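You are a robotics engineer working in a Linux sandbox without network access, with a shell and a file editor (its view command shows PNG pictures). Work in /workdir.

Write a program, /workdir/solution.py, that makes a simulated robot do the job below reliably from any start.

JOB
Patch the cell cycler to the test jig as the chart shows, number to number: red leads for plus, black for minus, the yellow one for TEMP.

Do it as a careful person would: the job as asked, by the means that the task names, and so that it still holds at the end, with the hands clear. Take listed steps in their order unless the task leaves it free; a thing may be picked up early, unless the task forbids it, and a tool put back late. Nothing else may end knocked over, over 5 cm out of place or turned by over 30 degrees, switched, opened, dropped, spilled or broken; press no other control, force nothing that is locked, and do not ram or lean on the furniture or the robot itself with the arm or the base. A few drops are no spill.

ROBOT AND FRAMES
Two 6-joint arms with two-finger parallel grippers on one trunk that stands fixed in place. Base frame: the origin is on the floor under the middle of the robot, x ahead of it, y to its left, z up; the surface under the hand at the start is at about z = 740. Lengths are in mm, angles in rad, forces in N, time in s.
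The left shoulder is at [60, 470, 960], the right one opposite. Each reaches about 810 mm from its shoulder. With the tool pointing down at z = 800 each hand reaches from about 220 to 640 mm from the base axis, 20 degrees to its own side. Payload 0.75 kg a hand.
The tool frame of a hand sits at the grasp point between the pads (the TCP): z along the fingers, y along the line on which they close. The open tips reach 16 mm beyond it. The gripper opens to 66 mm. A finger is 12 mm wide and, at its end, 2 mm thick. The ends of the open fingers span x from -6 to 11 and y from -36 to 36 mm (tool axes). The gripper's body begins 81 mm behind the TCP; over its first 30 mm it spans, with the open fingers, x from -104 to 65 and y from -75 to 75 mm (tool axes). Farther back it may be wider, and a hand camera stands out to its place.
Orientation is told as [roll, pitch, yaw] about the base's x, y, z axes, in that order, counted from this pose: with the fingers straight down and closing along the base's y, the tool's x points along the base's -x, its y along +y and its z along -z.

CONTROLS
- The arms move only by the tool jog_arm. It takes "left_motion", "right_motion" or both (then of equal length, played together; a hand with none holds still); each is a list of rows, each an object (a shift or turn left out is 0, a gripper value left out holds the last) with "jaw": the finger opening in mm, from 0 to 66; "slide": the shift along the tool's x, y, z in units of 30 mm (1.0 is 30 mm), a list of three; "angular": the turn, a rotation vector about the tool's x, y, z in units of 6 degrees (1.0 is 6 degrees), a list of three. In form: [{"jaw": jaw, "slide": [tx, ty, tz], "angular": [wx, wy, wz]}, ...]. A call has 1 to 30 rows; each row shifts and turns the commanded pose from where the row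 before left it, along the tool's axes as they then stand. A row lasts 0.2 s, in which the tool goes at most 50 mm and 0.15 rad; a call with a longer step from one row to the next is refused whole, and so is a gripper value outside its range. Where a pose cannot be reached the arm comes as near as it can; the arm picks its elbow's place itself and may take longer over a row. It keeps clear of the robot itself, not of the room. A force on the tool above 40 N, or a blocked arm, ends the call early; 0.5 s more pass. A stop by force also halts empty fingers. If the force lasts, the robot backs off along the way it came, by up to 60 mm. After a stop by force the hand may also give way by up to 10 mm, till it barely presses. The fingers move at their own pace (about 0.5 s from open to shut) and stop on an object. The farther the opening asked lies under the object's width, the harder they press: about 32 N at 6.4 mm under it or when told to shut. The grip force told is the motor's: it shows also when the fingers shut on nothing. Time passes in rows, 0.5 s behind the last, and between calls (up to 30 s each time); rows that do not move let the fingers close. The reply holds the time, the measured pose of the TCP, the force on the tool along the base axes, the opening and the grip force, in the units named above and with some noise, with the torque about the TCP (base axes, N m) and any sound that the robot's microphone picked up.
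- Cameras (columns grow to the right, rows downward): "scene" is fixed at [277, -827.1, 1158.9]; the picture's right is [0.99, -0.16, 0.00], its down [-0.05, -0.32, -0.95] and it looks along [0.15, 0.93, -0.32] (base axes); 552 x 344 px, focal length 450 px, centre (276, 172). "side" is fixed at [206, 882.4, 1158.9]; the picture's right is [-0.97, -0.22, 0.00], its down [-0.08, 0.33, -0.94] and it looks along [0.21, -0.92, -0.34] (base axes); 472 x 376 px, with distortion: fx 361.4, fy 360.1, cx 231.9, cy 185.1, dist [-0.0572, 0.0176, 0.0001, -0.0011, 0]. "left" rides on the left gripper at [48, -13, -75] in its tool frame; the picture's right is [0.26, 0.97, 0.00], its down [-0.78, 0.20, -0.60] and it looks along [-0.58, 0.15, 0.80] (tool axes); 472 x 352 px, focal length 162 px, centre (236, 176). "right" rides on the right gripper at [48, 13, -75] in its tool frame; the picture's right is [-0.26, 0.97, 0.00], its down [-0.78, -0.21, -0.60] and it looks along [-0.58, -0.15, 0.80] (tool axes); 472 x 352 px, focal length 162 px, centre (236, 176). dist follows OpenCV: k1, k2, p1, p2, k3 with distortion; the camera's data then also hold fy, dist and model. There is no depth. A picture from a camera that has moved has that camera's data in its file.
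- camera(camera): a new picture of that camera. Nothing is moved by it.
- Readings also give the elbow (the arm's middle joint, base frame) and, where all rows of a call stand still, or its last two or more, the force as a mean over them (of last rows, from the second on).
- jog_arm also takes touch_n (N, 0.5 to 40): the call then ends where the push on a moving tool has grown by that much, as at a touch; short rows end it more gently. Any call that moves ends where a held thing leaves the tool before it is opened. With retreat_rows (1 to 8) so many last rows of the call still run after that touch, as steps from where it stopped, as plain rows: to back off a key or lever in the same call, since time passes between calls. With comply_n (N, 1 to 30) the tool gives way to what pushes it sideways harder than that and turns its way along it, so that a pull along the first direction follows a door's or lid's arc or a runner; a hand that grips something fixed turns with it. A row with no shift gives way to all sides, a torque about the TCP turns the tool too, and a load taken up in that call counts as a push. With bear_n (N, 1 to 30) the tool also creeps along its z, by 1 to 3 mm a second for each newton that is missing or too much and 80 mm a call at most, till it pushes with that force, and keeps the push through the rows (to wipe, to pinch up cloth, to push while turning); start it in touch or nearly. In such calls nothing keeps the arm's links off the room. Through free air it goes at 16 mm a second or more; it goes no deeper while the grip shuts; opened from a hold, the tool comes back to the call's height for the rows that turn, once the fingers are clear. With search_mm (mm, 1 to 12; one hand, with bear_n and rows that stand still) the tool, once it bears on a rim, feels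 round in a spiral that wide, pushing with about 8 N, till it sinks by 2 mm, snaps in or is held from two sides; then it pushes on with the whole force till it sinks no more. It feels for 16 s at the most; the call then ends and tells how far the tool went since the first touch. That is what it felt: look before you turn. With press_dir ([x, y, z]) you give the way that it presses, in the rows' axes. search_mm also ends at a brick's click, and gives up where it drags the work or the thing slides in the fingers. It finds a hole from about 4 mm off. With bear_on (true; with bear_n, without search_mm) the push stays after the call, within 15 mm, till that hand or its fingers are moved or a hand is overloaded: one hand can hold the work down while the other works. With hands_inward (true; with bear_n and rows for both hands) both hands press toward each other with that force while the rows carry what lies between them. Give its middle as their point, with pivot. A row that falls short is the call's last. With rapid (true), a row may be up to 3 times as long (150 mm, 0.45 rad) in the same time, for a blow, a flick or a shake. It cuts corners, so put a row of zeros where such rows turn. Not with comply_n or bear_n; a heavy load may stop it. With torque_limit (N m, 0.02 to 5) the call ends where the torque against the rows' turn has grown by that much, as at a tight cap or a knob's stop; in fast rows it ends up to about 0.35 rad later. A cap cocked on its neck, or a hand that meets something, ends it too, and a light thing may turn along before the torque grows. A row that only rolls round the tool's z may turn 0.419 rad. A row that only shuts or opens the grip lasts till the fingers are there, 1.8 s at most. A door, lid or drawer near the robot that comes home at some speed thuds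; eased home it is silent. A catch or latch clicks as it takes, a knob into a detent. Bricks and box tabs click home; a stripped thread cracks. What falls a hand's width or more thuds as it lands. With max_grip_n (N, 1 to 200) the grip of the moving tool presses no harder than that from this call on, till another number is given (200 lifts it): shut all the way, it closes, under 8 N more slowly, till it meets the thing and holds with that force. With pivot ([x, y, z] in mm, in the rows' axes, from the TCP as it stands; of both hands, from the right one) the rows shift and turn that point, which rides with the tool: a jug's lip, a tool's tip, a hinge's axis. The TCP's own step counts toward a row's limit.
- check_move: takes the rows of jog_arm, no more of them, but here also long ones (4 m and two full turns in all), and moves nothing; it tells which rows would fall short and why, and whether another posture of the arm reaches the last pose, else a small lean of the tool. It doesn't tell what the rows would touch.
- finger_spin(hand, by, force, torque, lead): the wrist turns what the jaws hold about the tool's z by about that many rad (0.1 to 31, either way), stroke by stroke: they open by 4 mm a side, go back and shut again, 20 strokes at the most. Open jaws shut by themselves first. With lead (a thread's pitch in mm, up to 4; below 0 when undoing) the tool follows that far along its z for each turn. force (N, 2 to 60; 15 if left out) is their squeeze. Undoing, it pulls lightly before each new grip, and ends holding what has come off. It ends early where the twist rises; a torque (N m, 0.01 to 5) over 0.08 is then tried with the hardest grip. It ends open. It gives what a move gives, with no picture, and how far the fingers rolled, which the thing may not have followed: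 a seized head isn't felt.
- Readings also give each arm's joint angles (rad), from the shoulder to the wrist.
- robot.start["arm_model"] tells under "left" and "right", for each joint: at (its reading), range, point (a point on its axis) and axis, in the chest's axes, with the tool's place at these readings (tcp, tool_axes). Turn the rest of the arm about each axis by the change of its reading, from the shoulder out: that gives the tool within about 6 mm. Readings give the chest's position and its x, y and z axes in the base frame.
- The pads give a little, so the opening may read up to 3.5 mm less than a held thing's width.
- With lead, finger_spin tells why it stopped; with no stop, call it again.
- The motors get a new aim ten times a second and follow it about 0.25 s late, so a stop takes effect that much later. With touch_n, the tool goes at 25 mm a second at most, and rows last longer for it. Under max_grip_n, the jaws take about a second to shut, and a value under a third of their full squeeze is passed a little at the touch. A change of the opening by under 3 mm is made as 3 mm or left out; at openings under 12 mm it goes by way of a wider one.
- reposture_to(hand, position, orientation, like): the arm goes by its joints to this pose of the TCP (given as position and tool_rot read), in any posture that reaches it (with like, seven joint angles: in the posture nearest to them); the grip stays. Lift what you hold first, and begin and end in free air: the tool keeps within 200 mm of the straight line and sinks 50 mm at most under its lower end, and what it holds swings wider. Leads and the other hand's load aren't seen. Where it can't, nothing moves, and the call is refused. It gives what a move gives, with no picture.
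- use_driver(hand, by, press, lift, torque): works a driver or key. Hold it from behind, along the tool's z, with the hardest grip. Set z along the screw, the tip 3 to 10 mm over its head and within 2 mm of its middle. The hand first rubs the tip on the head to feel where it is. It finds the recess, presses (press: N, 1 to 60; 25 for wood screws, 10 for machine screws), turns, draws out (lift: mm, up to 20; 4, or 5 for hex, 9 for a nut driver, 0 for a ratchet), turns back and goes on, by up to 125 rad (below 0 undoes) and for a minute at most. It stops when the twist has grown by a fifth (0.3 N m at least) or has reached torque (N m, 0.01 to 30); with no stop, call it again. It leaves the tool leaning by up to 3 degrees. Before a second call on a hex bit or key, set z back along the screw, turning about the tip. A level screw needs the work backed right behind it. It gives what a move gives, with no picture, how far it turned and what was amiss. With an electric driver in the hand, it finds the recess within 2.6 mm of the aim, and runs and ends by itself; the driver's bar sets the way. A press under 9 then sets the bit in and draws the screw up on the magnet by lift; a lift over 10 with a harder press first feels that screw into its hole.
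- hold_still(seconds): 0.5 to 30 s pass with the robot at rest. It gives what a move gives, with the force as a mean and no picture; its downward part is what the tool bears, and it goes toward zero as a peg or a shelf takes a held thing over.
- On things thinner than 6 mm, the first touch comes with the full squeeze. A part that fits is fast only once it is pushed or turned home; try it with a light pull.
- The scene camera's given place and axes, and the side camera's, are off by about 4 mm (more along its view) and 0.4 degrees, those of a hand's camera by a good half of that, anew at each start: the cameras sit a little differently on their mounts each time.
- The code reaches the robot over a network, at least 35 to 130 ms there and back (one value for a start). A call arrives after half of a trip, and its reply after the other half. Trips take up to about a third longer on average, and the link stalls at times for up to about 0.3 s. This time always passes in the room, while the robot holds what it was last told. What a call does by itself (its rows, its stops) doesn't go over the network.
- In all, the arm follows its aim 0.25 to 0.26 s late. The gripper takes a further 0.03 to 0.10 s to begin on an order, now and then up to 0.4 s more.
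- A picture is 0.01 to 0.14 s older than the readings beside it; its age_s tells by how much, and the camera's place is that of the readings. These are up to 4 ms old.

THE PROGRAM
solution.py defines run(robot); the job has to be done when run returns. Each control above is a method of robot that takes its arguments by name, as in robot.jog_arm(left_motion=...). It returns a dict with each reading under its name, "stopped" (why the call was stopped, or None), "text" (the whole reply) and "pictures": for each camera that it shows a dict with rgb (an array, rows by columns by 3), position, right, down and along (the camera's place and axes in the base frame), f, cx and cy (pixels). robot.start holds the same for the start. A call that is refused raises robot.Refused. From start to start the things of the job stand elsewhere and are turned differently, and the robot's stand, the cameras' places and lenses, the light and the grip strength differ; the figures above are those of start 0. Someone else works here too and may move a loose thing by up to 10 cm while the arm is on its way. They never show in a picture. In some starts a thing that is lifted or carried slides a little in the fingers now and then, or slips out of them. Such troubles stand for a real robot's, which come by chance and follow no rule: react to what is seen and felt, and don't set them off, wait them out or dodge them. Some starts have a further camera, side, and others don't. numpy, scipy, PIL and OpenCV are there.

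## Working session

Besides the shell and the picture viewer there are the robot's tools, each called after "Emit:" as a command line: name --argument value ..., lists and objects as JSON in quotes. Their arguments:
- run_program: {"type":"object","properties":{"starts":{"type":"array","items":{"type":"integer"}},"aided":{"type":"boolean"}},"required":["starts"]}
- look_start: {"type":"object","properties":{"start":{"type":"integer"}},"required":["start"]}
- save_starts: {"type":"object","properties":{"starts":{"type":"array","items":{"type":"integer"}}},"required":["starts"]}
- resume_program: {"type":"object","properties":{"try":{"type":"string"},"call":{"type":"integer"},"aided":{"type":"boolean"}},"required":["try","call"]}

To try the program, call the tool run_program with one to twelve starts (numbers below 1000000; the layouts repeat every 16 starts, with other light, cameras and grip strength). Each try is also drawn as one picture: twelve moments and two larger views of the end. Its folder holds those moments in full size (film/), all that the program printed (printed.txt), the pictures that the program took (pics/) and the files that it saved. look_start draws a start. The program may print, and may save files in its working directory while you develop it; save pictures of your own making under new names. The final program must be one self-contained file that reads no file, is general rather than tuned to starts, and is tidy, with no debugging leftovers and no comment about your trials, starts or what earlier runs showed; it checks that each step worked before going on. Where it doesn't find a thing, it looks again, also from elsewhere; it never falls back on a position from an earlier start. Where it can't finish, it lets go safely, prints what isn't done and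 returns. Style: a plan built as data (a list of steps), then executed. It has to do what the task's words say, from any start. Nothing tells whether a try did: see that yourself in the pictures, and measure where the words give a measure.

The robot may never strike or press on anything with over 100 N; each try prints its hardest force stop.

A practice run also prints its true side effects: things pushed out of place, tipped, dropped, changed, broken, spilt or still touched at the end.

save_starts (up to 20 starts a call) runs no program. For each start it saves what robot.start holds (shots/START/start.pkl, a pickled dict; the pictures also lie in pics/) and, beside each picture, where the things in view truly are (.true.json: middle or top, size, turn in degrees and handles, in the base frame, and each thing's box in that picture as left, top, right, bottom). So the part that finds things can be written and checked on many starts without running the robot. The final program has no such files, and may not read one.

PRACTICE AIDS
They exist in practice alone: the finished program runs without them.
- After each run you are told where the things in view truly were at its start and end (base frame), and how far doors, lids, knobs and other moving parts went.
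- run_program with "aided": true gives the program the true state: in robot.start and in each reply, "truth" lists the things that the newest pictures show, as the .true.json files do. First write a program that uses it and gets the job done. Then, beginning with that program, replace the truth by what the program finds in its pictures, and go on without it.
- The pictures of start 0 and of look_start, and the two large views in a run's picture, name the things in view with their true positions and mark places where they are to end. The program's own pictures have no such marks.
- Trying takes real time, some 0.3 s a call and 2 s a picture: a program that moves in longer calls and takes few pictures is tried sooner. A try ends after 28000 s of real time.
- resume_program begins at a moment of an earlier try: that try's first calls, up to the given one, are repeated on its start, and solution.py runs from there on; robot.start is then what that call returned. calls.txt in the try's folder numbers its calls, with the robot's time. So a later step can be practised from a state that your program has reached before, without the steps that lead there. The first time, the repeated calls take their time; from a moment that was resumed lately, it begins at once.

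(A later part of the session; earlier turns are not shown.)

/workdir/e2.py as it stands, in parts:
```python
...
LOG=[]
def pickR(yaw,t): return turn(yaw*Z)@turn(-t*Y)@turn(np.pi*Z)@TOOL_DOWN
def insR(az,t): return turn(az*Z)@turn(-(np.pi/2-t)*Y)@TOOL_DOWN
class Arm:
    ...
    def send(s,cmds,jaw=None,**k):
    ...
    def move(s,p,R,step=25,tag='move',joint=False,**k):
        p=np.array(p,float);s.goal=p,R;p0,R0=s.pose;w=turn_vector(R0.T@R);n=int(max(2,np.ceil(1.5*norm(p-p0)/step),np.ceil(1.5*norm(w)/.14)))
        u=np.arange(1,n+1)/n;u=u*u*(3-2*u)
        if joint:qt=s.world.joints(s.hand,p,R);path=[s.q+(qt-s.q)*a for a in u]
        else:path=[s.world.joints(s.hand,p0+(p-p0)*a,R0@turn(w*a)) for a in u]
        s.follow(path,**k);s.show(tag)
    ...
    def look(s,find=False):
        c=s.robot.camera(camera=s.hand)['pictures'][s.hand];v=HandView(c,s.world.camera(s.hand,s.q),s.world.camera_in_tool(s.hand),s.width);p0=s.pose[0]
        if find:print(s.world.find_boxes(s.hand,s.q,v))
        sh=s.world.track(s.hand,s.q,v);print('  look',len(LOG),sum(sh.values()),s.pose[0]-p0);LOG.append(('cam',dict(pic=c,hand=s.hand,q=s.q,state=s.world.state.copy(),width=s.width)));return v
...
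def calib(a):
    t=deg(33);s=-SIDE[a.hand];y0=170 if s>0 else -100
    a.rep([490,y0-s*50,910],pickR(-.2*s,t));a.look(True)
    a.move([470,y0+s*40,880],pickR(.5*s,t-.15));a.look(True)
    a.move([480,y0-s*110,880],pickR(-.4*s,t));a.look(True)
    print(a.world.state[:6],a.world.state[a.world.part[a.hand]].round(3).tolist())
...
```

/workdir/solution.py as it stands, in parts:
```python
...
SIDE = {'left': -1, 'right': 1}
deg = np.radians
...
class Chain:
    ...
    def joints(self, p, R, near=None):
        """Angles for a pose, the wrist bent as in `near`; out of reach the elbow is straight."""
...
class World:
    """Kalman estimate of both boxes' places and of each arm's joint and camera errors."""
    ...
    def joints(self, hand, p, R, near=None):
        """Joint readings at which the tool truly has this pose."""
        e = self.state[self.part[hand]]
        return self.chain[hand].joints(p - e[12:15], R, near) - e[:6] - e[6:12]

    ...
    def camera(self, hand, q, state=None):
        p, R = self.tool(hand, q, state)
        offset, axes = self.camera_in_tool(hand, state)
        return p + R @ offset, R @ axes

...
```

View /workdir/v/m.png

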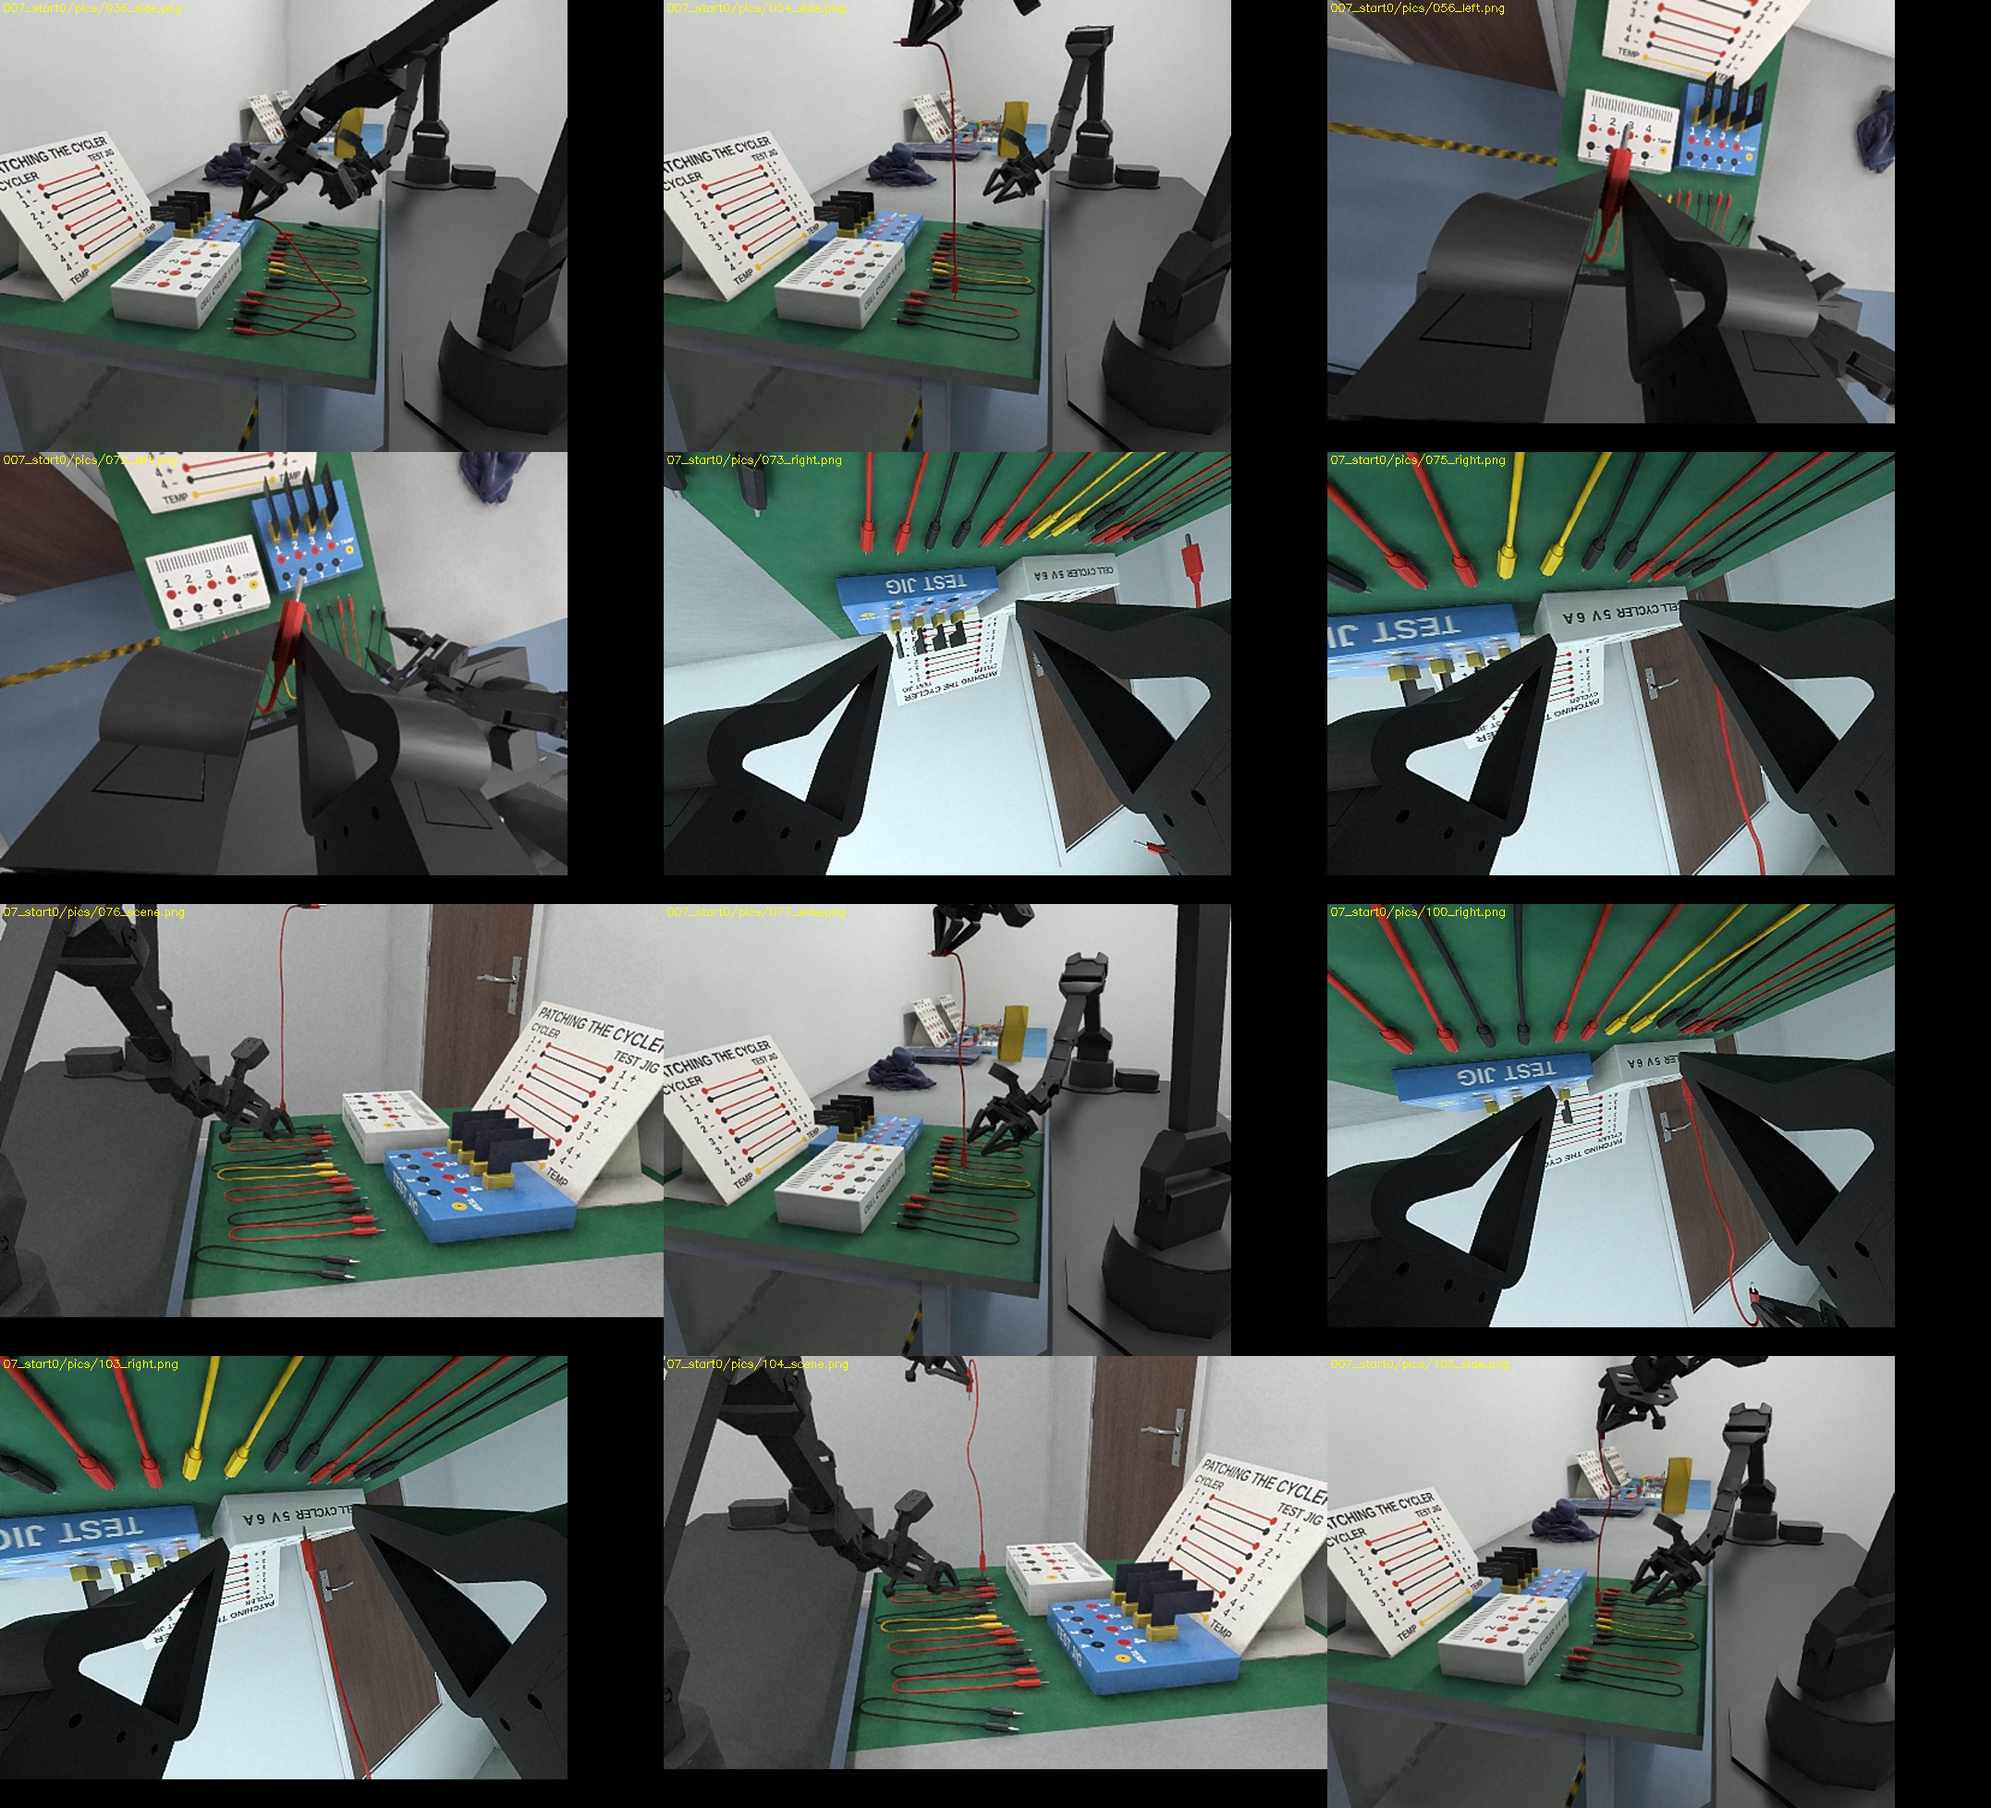

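```bash
cd /workdir; cat src/[123]*.py e2.py > solution.py; cat >> solution.py <<'E'
def run(robot):
  try:
    W=World(robot.start);t=deg(33);rng=np.random.default_rng(0)
    Arm.show=lambda s,tag:None
    for h,P,az in (('left',np.array([540,200,880.]),0),('right',np.array([580,-40,860.]),.15)):
        a=Arm(robot,W,h);R=insR(az,t);a.rep(P+30*Z,R);a.move(P,R);tip=np.array([26,0,28.])
        def err(g):
            p,Rr=a.pose;return p+Rr@tip-g-R@tip
        half=(a.lag[1]-a.lag[0])/2
        def rep(name,f,n=8):
            E=[];D=[]
            for i in range(n):
                g=P+rng.normal(0,1.5,3);f(g);E.append(err(g));D.append((a.q-a.cmd)*1000)
            print(h,name,'mean',np.mean(E,0),'sd',np.std(E,0),'dq',np.mean(D,0).round(1),np.std(D,0).round(1))
        rep('plain',lambda g:a.move(g,R))
        for amps in ([1.4,-1.25,1.1,-.95,.8,-.65,.5,0],[1.3,1.3,-1.2,-1.2,1.1,1.1,-1,-1,.9,.9,-.8,-.8,.7,.7,0],[2,-1.8,1.6,-1.4,1.2,-1,.8,-.6,0]):
            def dith(g):
                c=W.joints(h,g,R)-a.lag.mean(0);a.send([c+half*k for k in amps])
            rep('dither%d'%len(amps),dith)
        for n in (2,5):
          for name,dq in (('vert',None),('all',1)):
            def stroke(g):
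                q=W.joints(h,g,R);d=W.joints(h,g+6*Z,R)-q
                if dq: d=np.where(d>=0,1,-1)*np.maximum(abs(d),[.002,.003,.004,.005,.005,.005])
                up=np.where(d>0,a.lag[0],a.lag[1]);dn=np.where(d>0,a.lag[1],a.lag[0])
                a.send([q+d-up]*2+[q+d*u-dn for u in np.linspace(1,0,n+1)[1:]**1.5])
            rep('stroke %s %d'%(name,n),stroke)
        a.move(P-150*X+60*Z,R)
  finally:
    print('\n'*3000)
E
```

```text
(no output)
```

Emit:
run_program --starts '[0,3]' --aided true

```text
start 0: the program ran to its end; ended at 278 s after 134 calls; force stops 0; side effects: none; picture: runs/008_start0/film.png
truly, at the start (base frame, mm): red lead middle [297.0, 329.0, 742.0]; red plug middle [412.0, 335.0, 746.0], turned 85.0 degrees; red plug middle [409.0, 302.0, 746.0], turned 85.0 degrees; black lead middle [304.0, 254.0, 742.0]; black plug middle [418.0, 265.0, 746.0], turned 88.0 degrees; black plug middle [417.0, 232.0, 746.0], turned 88.0 degrees; red lead middle [312.0, 187.0, 742.0]; red plug middle [425.0, 200.0, 746.0], turned 88.0 degrees; red plug middle [425.0, 167.0, 746.0], turned 88.0 degrees; black lead middle [284.0, 102.0, 742.0]; black plug middle [397.0, 129.0, 746.0], turned 97.0 degrees; black plug middle [397.0, 96.0, 746.0], turned 90.0 degrees; yellow lead middle [296.0, 57.0, 743.0]; yellow plug middle [407.0, 63.0, 746.0], turned 82.0 degrees; yellow plug middle [411.0, 29.0, 746.0], turned 84.0 degrees; red lead middle [312.0, -16.0, 742.0]
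truly, at the end (base frame, mm): red lead middle [297.0, 329.0, 742.0]; red plug middle [412.0, 335.0, 746.0], turned 85.0 degrees; red plug middle [409.0, 302.0, 746.0], turned 85.0 degrees; black lead middle [304.0, 254.0, 742.0]; black plug middle [418.0, 265.0, 746.0], turned 88.0 degrees; black plug middle [417.0, 232.0, 746.0], turned 88.0 degrees; red lead middle [312.0, 187.0, 742.0]; red plug middle [425.0, 200.0, 746.0], turned 88.0 degrees; red plug middle [425.0, 167.0, 746.0], turned 88.0 degrees; black lead middle [284.0, 102.0, 742.0]; black plug middle [397.0, 129.0, 746.0], turned 97.0 degrees; black plug middle [397.0, 96.0, 746.0], turned 90.0 degrees; yellow lead middle [296.0, 57.0, 743.0]; yellow plug middle [407.0, 63.0, 746.0], turned 82.0 degrees; yellow plug middle [411.0, 29.0, 746.0], turned 84.0 degrees; red lead middle [312.0, -16.0, 742.0]

start 3: the program ran to its end; ended at 277 s after 134 calls; force stops 0; side effects: none; picture: runs/008_start3/film.png
truly, at the start (base frame, mm): red lead middle [284.0, 322.0, 742.0]; red plug middle [398.0, 332.0, 746.0], turned 87.0 degrees; red plug middle [397.0, 299.0, 746.0], turned 87.0 degrees; black lead middle [282.0, 248.0, 742.0]; black plug middle [395.0, 269.0, 746.0], turned 92.0 degrees; black plug middle [396.0, 236.0, 746.0], turned 92.0 degrees; red lead middle [314.0, 188.0, 742.0]; red plug middle [428.0, 206.0, 746.0], turned 91.0 degrees; red plug middle [428.0, 174.0, 746.0], turned 91.0 degrees; black lead middle [308.0, 89.0, 744.0]; black plug middle [416.0, 135.0, 746.0], turned 106.0 degrees; black plug middle [418.0, 103.0, 746.0], turned 100.0 degrees; yellow lead middle [270.0, 39.0, 743.0]; yellow plug middle [379.0, 63.0, 746.0], turned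 97.0 degrees; yellow plug middle [387.0, 31.0, 746.0], turned 90.0 degrees; red lead middle [268.0, -27.0, 742.0]
truly, at the end (base frame, mm): red lead middle [284.0, 322.0, 742.0]; red plug middle [398.0, 332.0, 746.0], turned 87.0 degrees; red plug middle [397.0, 299.0, 746.0], turned 87.0 degrees; black lead middle [282.0, 248.0, 742.0]; black plug middle [395.0, 269.0, 746.0], turned 92.0 degrees; black plug middle [396.0, 236.0, 746.0], turned 92.0 degrees; red lead middle [314.0, 188.0, 742.0]; red plug middle [428.0, 206.0, 746.0], turned 91.0 degrees; red plug middle [428.0, 174.0, 746.0], turned 91.0 degrees; black lead middle [308.0, 89.0, 744.0]; black plug middle [416.0, 135.0, 746.0], turned 106.0 degrees; black plug middle [418.0, 103.0, 746.0], turned 100.0 degrees; yellow lead middle [270.0, 39.0, 743.0]; yellow plug middle [379.0, 63.0, 746.0], turned 97.0 degrees; yellow plug middle [387.0, 31.0, 746.0], turned 90.0 degrees; red lead middle [268.0, -27.0, 742.0]
```

```bash
cd /workdir; cat runs/008_start*/printed.txt | grep -v '^$'
```

```text
left plain mean [-0.59 -0.38 -0.04] sd [0.7 0.9 0.9] dq [ 2.8 17.5  5.1  9.7 -0.3 -5.4] [ 3.  19.2  8.3  5.1  4.3  5.5]
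left dither8 mean [-0.99  1.02 -3.2 ] sd [1.12 1.14 2.03] dq [-0.1 27.   7.9  2.3 -2.   0.7] [3.  3.8 2.9 4.9 2.5 7.8]
left dither15 mean [-1.23  1.18 -1.59] sd [0.75 1.47 1.96] dq [ 0.1 22.7  9.4  5.  -1.3  0. ] [2.7 3.8 3.5 5.3 3.3 6.2]
left dither9 mean [0.31 0.78 1.15] sd [0.78 0.72 1.68] dq [-1.4 19.7  8.3 -4.  -2.2  4. ] [1.9 5.4 4.8 7.5 2.5 9.2]
left stroke vert 2 mean [-1.6   0.85 -0.95] sd [0.62 0.84 1.55] dq [-1.5  1.4  1.9  2.2 -5.7  0.2] [2.  3.9 3.6 8.  2.9 7.7]
left stroke all 2 mean [-0.76  1.38 -0.64] sd [0.53 1.45 1.33] dq [ 2.5  0.9  0.7  2.8 -9.2 -2.4] [3.2 2.6 4.1 8.7 2.9 9.3]
left stroke vert 5 mean [-1.89  1.62 -1.47] sd [0.83 0.96 0.97] dq [-2.3  1.1  3.6  2.9 -6.1 -1.8] [1.5 3.2 4.  3.2 2.  4.1]
left stroke all 5 mean [-0.75  3.58 -1.73] sd [0.36 1.09 0.56] dq [-0.4  1.   5.7 -4.9 -8.6  4.4] [2.  1.4 2.8 4.5 2.1 5.5]
right plain mean [-0.97 -1.43 -4.55] sd [1.52 1.28 3.87] dq [ 0.7 38.3  7.9  4.3  2.9  1.6] [ 3.5 21.4 11.4  7.4  8.   7.6]
right dither8 mean [-1.76 -1.84 -7.9 ] sd [1.69 1.54 5.41] dq [ 1.1 33.4  6.6  6.1  2.4 -2.1] [2.1 6.2 7.2 4.8 2.3 6.6]
right dither15 mean [-1.6  -2.13 -7.47] sd [1.6  1.7  2.99] dq [ 0.4 31.6  9.   3.7  1.   0.6] [2.6 4.3 7.  4.4 2.2 7.6]
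right dither9 mean [-1.1  -1.69 -4.55] sd [1.36 0.78 3.4 ] dq [ 0.4 27.2 10.1 -0.1  0.5  5. ] [ 1.5  3.8  7.2  9.   1.9 10.8]
right stroke vert 2 mean [-1.1  -0.23 -3.84] sd [0.73 0.98 0.99] dq [ -1.8   8.9  -6.6  12.    8.2 -10.4] [1.7 3.3 7.  7.1 3.7 8.3]
right stroke all 2 mean [-0.07 -2.51 -4.23] sd [1.34 1.1  1.71] dq [ 2.   7.4 -1.7  6.5  7.4 -4.7] [2.1 4.1 8.7 6.2 3.8 8. ]
right stroke vert 5 mean [-3.3   0.22 -5.78] sd [0.98 1.   2.12] dq [ 1.7  9.2 -1.4  9.  10.  -5.4] [1.6 4.  6.1 6.4 3.3 8. ]
right stroke all 5 mean [-0.55 -2.24 -5.  ] sd [0.79 1.24 0.97] dq [2.7 7.8 0.6 2.5 5.8 0.3] [2.5 4.2 6.4 4.3 5.6 6. ]
left plain mean [-0.11  0.83 -0.56] sd [0.57 1.11 0.68] dq [-0.4 23.3  5.5  6.  -2.7 -3.6] [ 3.3 20.4  7.9  1.9  3.9  4.2]
left dither8 mean [-1.33  1.14 -4.59] sd [0.5  0.81 1.79] dq [ 0.5 29.7  7.6  3.5 -0.9  0.5] [1.4 3.6 2.5 9.6 1.5 9.5]
left dither15 mean [-0.24  0.69 -0.82] sd [1.21 0.75 1.38] dq [-0.4 23.6  5.3  7.3 -1.6 -4.4] [2.  2.9 4.1 4.5 3.  7.4]
left dither9 mean [0.5  0.26 1.56] sd [1.16 0.74 1.58] dq [-1.2 19.6  6.6 -1.5 -2.9  2.9] [1.2 2.  3.4 5.3 1.4 5.2]
left stroke vert 2 mean [-0.88  0.99 -1.11] sd [0.85 0.83 0.86] dq [-3.1  2.7  0.3  0.9 -7.1  1.2] [2.8 3.2 2.8 6.8 2.8 5.7]
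left stroke all 2 mean [-0.12  2.48 -0.74] sd [0.67 0.94 0.98] dq [-0.   1.   1.1  1.2 -9.8 -0.3] [1.6 2.2 3.3 3.9 2.  4.9]
left stroke vert 5 mean [-0.97  1.77 -1.36] sd [0.5  0.7  0.67] dq [-4.5  1.9  1.3  3.1 -8.6 -3.6] [1.7 1.4 2.7 4.8 2.8 6.9]
left stroke all 5 mean [-0.82  3.19 -1.63] sd [0.5  0.47 0.5 ] dq [ 0.3  1.2  3.9  0.7 -8.4  0.5] [1.4 1.5 2.2 7.6 2.3 7.1]
right plain mean [-0.31 -1.24 -4.33] sd [0.94 0.68 3.62] dq [ 1.7 39.6  5.1  2.8  1.4  0.6] [ 1.9 19.7  9.5  5.   3.3  6.8]
right dither8 mean [-1.41 -2.29 -9.63] sd [0.78 1.13 4.15] dq [-0.3 36.3  6.2  5.5  0.1 -3. ] [0.7 5.1 4.3 6.6 1.7 7.3]
right dither15 mean [-1.8  -3.28 -7.82] sd [0.94 1.03 2.29] dq [-0.2 29.8 13.5  1.6  1.  -0.2] [1.6 3.5 4.8 7.  2.5 7.9]
right dither9 mean [-0.68 -1.5  -3.73] sd [0.93 0.78 2.63] dq [-0.4 26.4  8.3  3.9 -1.  -1.7] [1.2 3.6 5.1 3.2 2.7 3.4]
right stroke vert 2 mean [-1.27 -1.02 -3.84] sd [0.64 0.63 0.66] dq [-3.1  5.   2.   3.6  3.2 -0.4] [1.3 2.1 3.  6.  2.4 8.1]
right stroke all 2 mean [-0.93 -1.14 -3.94] sd [0.68 0.75 1.15] dq [ 4.2  6.8 -0.4  2.8  6.2  2.5] [1.7 1.7 4.4 4.  3.2 3.1]
right stroke vert 5 mean [-2.29 -0.36 -4.74] sd [0.65 0.72 0.88] dq [-0.3  7.4  0.1  4.5  7.7 -0.9] [1.3 1.8 4.7 5.7 4.2 5.2]
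right stroke all 5 mean [-0.71 -1.36 -4.62] sd [0.64 0.87 1.25] dq [ 3.8  8.2 -0.5  0.4  5.7  2.8] [1.6 2.4 5.5 6.2 3.5 6.3]
```

```bash
cd /workdir; mkdir -p old; mv a?.py g?.py e1.py 003_start*.pkl old/; cp -r src old/src1
cat src/[123]*.py e2.py > solution.py; cat >> solution.py <<'E'
def run(robot):
  try:
    W=World(robot.start);t=deg(33);LOG.append(('start',robot.start))
    for h,ys in (('left',(230,110)),('right',(-40,-170))):
        a=Arm(robot,W,h);calib(a)
        for y in ys:
            a.move([335,y,870],pickR(0,t));a.look()
        a.move([380,ys[1],815],pickR(0,t),jaw=30);a.look();LOG.append(('truth',robot.camera(camera='scene').get('truth')))
        a.move([350,-SIDE[h]*280,950],pickR(0,t),jaw=66)
  finally:
    pickle.dump(LOG,open('log.pkl','wb'))
    print('\n'*3000)
E
```

```text
(no output)
```

Emit:
run_program --starts '[18,19,21,23,26,31]' --aided true

```text
start 18: the program ran to its end; ended at 37 s after 28 calls; force stops 0; side effects: none; picture: runs/009_start18/film.png
truly, at the start (base frame, mm): red lead middle [318.0, 293.0, 742.0]; red plug middle [427.0, 329.0, 746.0], turned 100.0 degrees; red plug middle [433.0, 296.0, 746.0], turned 100.0 degrees; black lead middle [321.0, 242.0, 742.0]; black plug middle [434.0, 260.0, 746.0], turned 91.0 degrees; black plug middle [435.0, 227.0, 746.0], turned 91.0 degrees; red lead middle [297.0, 183.0, 742.0]; red plug middle [411.0, 197.0, 746.0], turned 89.0 degrees; red plug middle [410.0, 164.0, 746.0], turned 89.0 degrees; black lead middle [307.0, 108.0, 742.0]; black plug middle [419.0, 131.0, 746.0], turned 93.0 degrees; black plug middle [421.0, 98.0, 746.0], turned 93.0 degrees; yellow lead middle [290.0, 37.0, 742.0]; yellow plug middle [401.0, 65.0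, 746.0], turned 96.0 degrees; yellow plug middle [404.0, 32.0, 746.0], turned 96.0 degrees; red lead middle [312.0, -16.0, 742.0]
truly, at the end (base frame, mm): red lead middle [318.0, 293.0, 742.0]; red plug middle [427.0, 329.0, 746.0], turned 100.0 degrees; red plug middle [433.0, 296.0, 746.0], turned 100.0 degrees; black lead middle [321.0, 242.0, 742.0]; black plug middle [434.0, 260.0, 746.0], turned 91.0 degrees; black plug middle [435.0, 227.0, 746.0], turned 91.0 degrees; red lead middle [297.0, 183.0, 742.0]; red plug middle [411.0, 197.0, 746.0], turned 89.0 degrees; red plug middle [410.0, 164.0, 746.0], turned 89.0 degrees; black lead middle [307.0, 108.0, 742.0]; black plug middle [419.0, 131.0, 746.0], turned 93.0 degrees; black plug middle [421.0, 98.0, 746.0], turned 93.0 degrees; yellow lead middle [290.0, 37.0, 742.0]; yellow plug middle [401.0, 65.0, 746.0], turned 96.0 degrees; yellow plug middle [404.0, 32.0, 746.0], turned 96.0 degrees; red lead middle [312.0, -16.0, 742.0]

start 19: the program ran to its end; ended at 39 s after 28 calls; force stops 0; side effects: none; picture: runs/009_start19/film.png
truly, at the start (base frame, mm): red lead middle [284.0, 322.0, 742.0]; red plug middle [398.0, 333.0, 746.0], turned 87.0 degrees; red plug middle [396.0, 300.0, 746.0], turned 87.0 degrees; black lead middle [282.0, 248.0, 742.0]; black plug middle [395.0, 269.0, 746.0], turned 92.0 degrees; black plug middle [396.0, 236.0, 746.0], turned 92.0 degrees; red lead middle [314.0, 188.0, 742.0]; red plug middle [428.0, 207.0, 746.0], turned 91.0 degrees; red plug middle [428.0, 174.0, 746.0], turned 91.0 degrees; black lead middle [308.0, 89.0, 744.0]; black plug middle [416.0, 135.0, 746.0], turned 106.0 degrees; black plug middle [418.0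, 104.0, 746.0], turned 100.0 degrees; yellow lead middle [270.0, 40.0, 743.0]; yellow plug middle [379.0, 63.0, 746.0], turned 97.0 degrees; yellow plug middle [387.0, 31.0, 746.0], turned 90.0 degrees; red lead middle [268.0, -27.0, 742.0]
truly, at the end (base frame, mm): red lead middle [284.0, 322.0, 742.0]; red plug middle [398.0, 333.0, 746.0], turned 87.0 degrees; red plug middle [396.0, 300.0, 746.0], turned 87.0 degrees; black lead middle [282.0, 248.0, 742.0]; black plug middle [395.0, 269.0, 746.0], turned 92.0 degrees; black plug middle [396.0, 236.0, 746.0], turned 92.0 degrees; red lead middle [314.0, 188.0, 742.0]; red plug middle [428.0, 207.0, 746.0], turned 91.0 degrees; red plug middle [428.0, 174.0, 746.0], turned 91.0 degrees; black lead middle [308.0, 89.0, 744.0]; black plug middle [416.0, 135.0, 746.0], turned 106.0 degrees; black plug middle [418.0, 104.0, 746.0], turned 100.0 degrees; yellow lead middle [270.0, 40.0, 743.0]; yellow plug middle [379.0, 63.0, 746.0], turned 97.0 degrees; yellow plug middle [387.0, 31.0, 746.0], turned 90.0 degrees; red lead middle [268.0, -27.0, 742.0]

start 21: the program ran to its end; ended at 38 s after 28 calls; force stops 0; side effects: none; picture: runs/009_start21/film.png
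truly, at the start (base frame, mm): red lead middle [303.0, 323.0, 742.0]; red plug middle [417.0, 330.0, 746.0], turned 85.0 degrees; red plug middle [414.0, 297.0, 746.0], turned 85.0 degrees; black lead middle [312.0, 248.0, 742.0]; black plug middle [425.0, 264.0, 746.0], turned 90.0 degrees; black plug middle [425.0, 232.0, 746.0], turned 90.0 degrees; red lead middle [315.0, 179.0, 742.0]; red plug middle [428.0, 196.0, 746.0], turned 91.0 degrees; red plug middle [428.0, 164.0, 746.0], turned 91.0 degrees; black lead middle [314.0, 111.0, 742.0]; black plug middle [426.0, 132.0, 746.0], turned 92.0 degrees; black plug middle [428.0, 99.0, 746.0], turned 92.0 degrees; yellow lead middle [312.0, 50.0, 742.0]; yellow plug middle [425.0, 66.0, 746.0], turned 90.0 degrees; yellow plug middle [425.0, 34.0, 746.0], turned 90.0 degrees; red lead middle [311.0, -9.0, 742.0]
truly, at the end (base frame, mm): red lead middle [303.0, 323.0, 742.0]; red plug middle [417.0, 330.0, 746.0], turned 85.0 degrees; red plug middle [414.0, 297.0, 746.0], turned 85.0 degrees; black lead middle [312.0, 248.0, 742.0]; black plug middle [425.0, 264.0, 746.0], turned 90.0 degrees; black plug middle [425.0, 232.0, 746.0], turned 90.0 degrees; red lead middle [315.0, 179.0, 742.0]; red plug middle [428.0, 196.0, 746.0], turned 91.0 degrees; red plug middle [428.0, 164.0, 746.0], turned 91.0 degrees; black lead middle [314.0, 111.0, 742.0]; black plug middle [426.0, 132.0, 746.0], turned 92.0 degrees; black plug middle [428.0, 99.0, 746.0], turned 92.0 degrees; yellow lead middle [312.0, 50.0, 742.0]; yellow plug middle [425.0, 66.0, 746.0], turned 90.0 degrees; yellow plug middle [425.0, 34.0, 746.0], turned 90.0 degrees; red lead middle [311.0, -9.0, 742.0]

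start 23: the program ran to its end; ended at 39 s after 28 calls; force stops 0; side effects: none; picture: runs/009_start23/film.png
truly, at the start (base frame, mm): red lead middle [291.0, 320.0, 742.0]; red plug middle [406.0, 328.0, 746.0], turned 85.0 degrees; red plug middle [403.0, 295.0, 746.0], turned 85.0 degrees; black lead middle [312.0, 248.0, 742.0]; black plug middle [425.0, 264.0, 746.0], turned 90.0 degrees; black plug middle [425.0, 232.0, 746.0], turned 90.0 degrees; red lead middle [307.0, 183.0, 742.0]; red plug middle [420.0, 200.0, 746.0], turned 90.0 degrees; red plug middle [420.0, 167.0, 746.0], turned 90.0 degrees; black lead middle [308.0, 114.0, 743.0]; black plug middle [418.0, 136.0, 746.0], turned 89.0 degrees; black plug middle [424.0, 102.0, 746.0], turned 93.0 degrees; yellow lead middle [261.0, 95.0, 743.0]; yellow plug middle [370.0, 59.0, 746.0], turned 68.0 degrees; yellow plug middle [356.0, 31.0, 746.0], turned 64.0 degrees; red lead middle [350.0, -20.0, 742.0]
truly, at the end (base frame, mm): red lead middle [291.0, 320.0, 742.0]; red plug middle [406.0, 328.0, 746.0], turned 85.0 degrees; red plug middle [403.0, 295.0, 746.0], turned 85.0 degrees; black lead middle [312.0, 248.0, 742.0]; black plug middle [425.0, 264.0, 746.0], turned 90.0 degrees; black plug middle [425.0, 232.0, 746.0], turned 90.0 degrees; red lead middle [307.0, 183.0, 742.0]; red plug middle [420.0, 200.0, 746.0], turned 90.0 degrees; red plug middle [420.0, 167.0, 746.0], turned 90.0 degrees; black lead middle [308.0, 114.0, 743.0]; black plug middle [418.0, 136.0, 746.0], turned 89.0 degrees; black plug middle [424.0, 102.0, 746.0], turned 93.0 degrees; yellow lead middle [261.0, 95.0, 743.0]; yellow plug middle [370.0, 59.0, 746.0], turned 68.0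 degrees; yellow plug middle [356.0, 31.0, 746.0], turned 64.0 degrees; red lead middle [350.0, -20.0, 742.0]

start 26: the program ran to its end; ended at 37 s after 28 calls; force stops 0; side effects: none; picture: runs/009_start26/film.png
truly, at the start (base frame, mm): red lead middle [323.0, 326.0, 742.0]; red plug middle [438.0, 331.0, 746.0], turned 84.0 degrees; red plug middle [435.0, 298.0, 746.0], turned 84.0 degrees; black lead middle [304.0, 255.0, 742.0]; black plug middle [418.0, 266.0, 746.0], turned 87.0 degrees; black plug middle [416.0, 233.0, 746.0], turned 87.0 degrees; red lead middle [298.0, 193.0, 742.0]; red plug middle [413.0, 196.0, 746.0], turned 83.0 degrees; red plug middle [409.0, 163.0, 746.0], turned 83.0 degrees; black lead middle [312.0, 116.0, 742.0]; black plug middle [425.0, 132.0, 746.0], turned 90.0 degrees; black plug middle [425.0, 100.0, 746.0], turned 90.0 degrees; yellow lead middle [303.0, 49.0, 742.0]; yellow plug middle [416.0, 67.0, 746.0], turned 91.0 degrees; yellow plug middle [417.0, 34.0, 746.0], turned 91.0 degrees; red lead middle [312.0, -16.0, 742.0]
truly, at the end (base frame, mm): red lead middle [323.0, 326.0, 742.0]; red plug middle [438.0, 331.0, 746.0], turned 84.0 degrees; red plug middle [435.0, 298.0, 746.0], turned 84.0 degrees; black lead middle [304.0, 255.0, 742.0]; black plug middle [418.0, 266.0, 746.0], turned 87.0 degrees; black plug middle [416.0, 233.0, 746.0], turned 87.0 degrees; red lead middle [298.0, 193.0, 742.0]; red plug middle [413.0, 196.0, 746.0], turned 83.0 degrees; red plug middle [409.0, 163.0, 746.0], turned 83.0 degrees; black lead middle [312.0, 116.0, 742.0]; black plug middle [425.0, 132.0, 746.0], turned 90.0 degrees; black plug middle [425.0, 100.0, 746.0],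 turned 90.0 degrees; yellow lead middle [303.0, 49.0, 742.0]; yellow plug middle [416.0, 67.0, 746.0], turned 91.0 degrees; yellow plug middle [417.0, 34.0, 746.0], turned 91.0 degrees; red lead middle [312.0, -16.0, 742.0]

start 31: the program ran to its end; ended at 37 s after 28 calls; force stops 0; side effects: none; picture: runs/009_start31/film.png
truly, at the start (base frame, mm): red lead middle [312.0, 329.0, 742.0]; red plug middle [427.0, 330.0, 746.0], turned 82.0 degrees; red plug middle [423.0, 297.0, 746.0], turned 82.0 degrees; black lead middle [285.0, 247.0, 742.0]; black plug middle [399.0, 259.0, 746.0], turned 88.0 degrees; black plug middle [397.0, 226.0, 746.0], turned 88.0 degrees; red lead middle [312.0, 182.0, 742.0]; red plug middle [425.0, 198.0, 746.0], turned 90.0 degrees; red plug middle [425.0, 166.0, 746.0], turned 90.0 degrees; black lead middle [313.0, 115.0, 742.0]; black plug middle [426.0, 133.0, 746.0], turned 91.0 degrees; black plug middle [427.0, 100.0, 746.0], turned 91.0 degrees; yellow lead middle [278.0, 46.0, 742.0]; yellow plug middle [391.0, 62.0, 746.0], turned 90.0 degrees; yellow plug middle [391.0, 29.0, 746.0], turned 90.0 degrees; red lead middle [313.0, -2.0, 743.0]
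truly, at the end (base frame, mm): red lead middle [312.0, 329.0, 742.0]; red plug middle [427.0, 330.0, 746.0], turned 82.0 degrees; red plug middle [423.0, 297.0, 746.0], turned 82.0 degrees; black lead middle [285.0, 247.0, 742.0]; black plug middle [399.0, 259.0, 746.0], turned 88.0 degrees; black plug middle [397.0, 226.0, 746.0], turned 88.0 degrees; red lead middle [312.0, 182.0, 742.0]; red plug middle [425.0, 198.0, 746.0], turned 90.0 degrees; red plug middle [425.0, 166.0, 746.0], turned 90.0 degrees; black lead middle [313.0, 115.0, 742.0]; black plug middle [426.0, 133.0, 746.0], turned 91.0 degrees; black plug middle [427.0, 100.0, 746.0], turned 91.0 degrees; yellow lead middle [278.0, 46.0, 742.0]; yellow plug middle [391.0, 62.0, 746.0], turned 90.0 degrees; yellow plug middle [391.0, 29.0, 746.0], turned 90.0 degrees; red lead middle [313.0, -2.0, 743.0]
```

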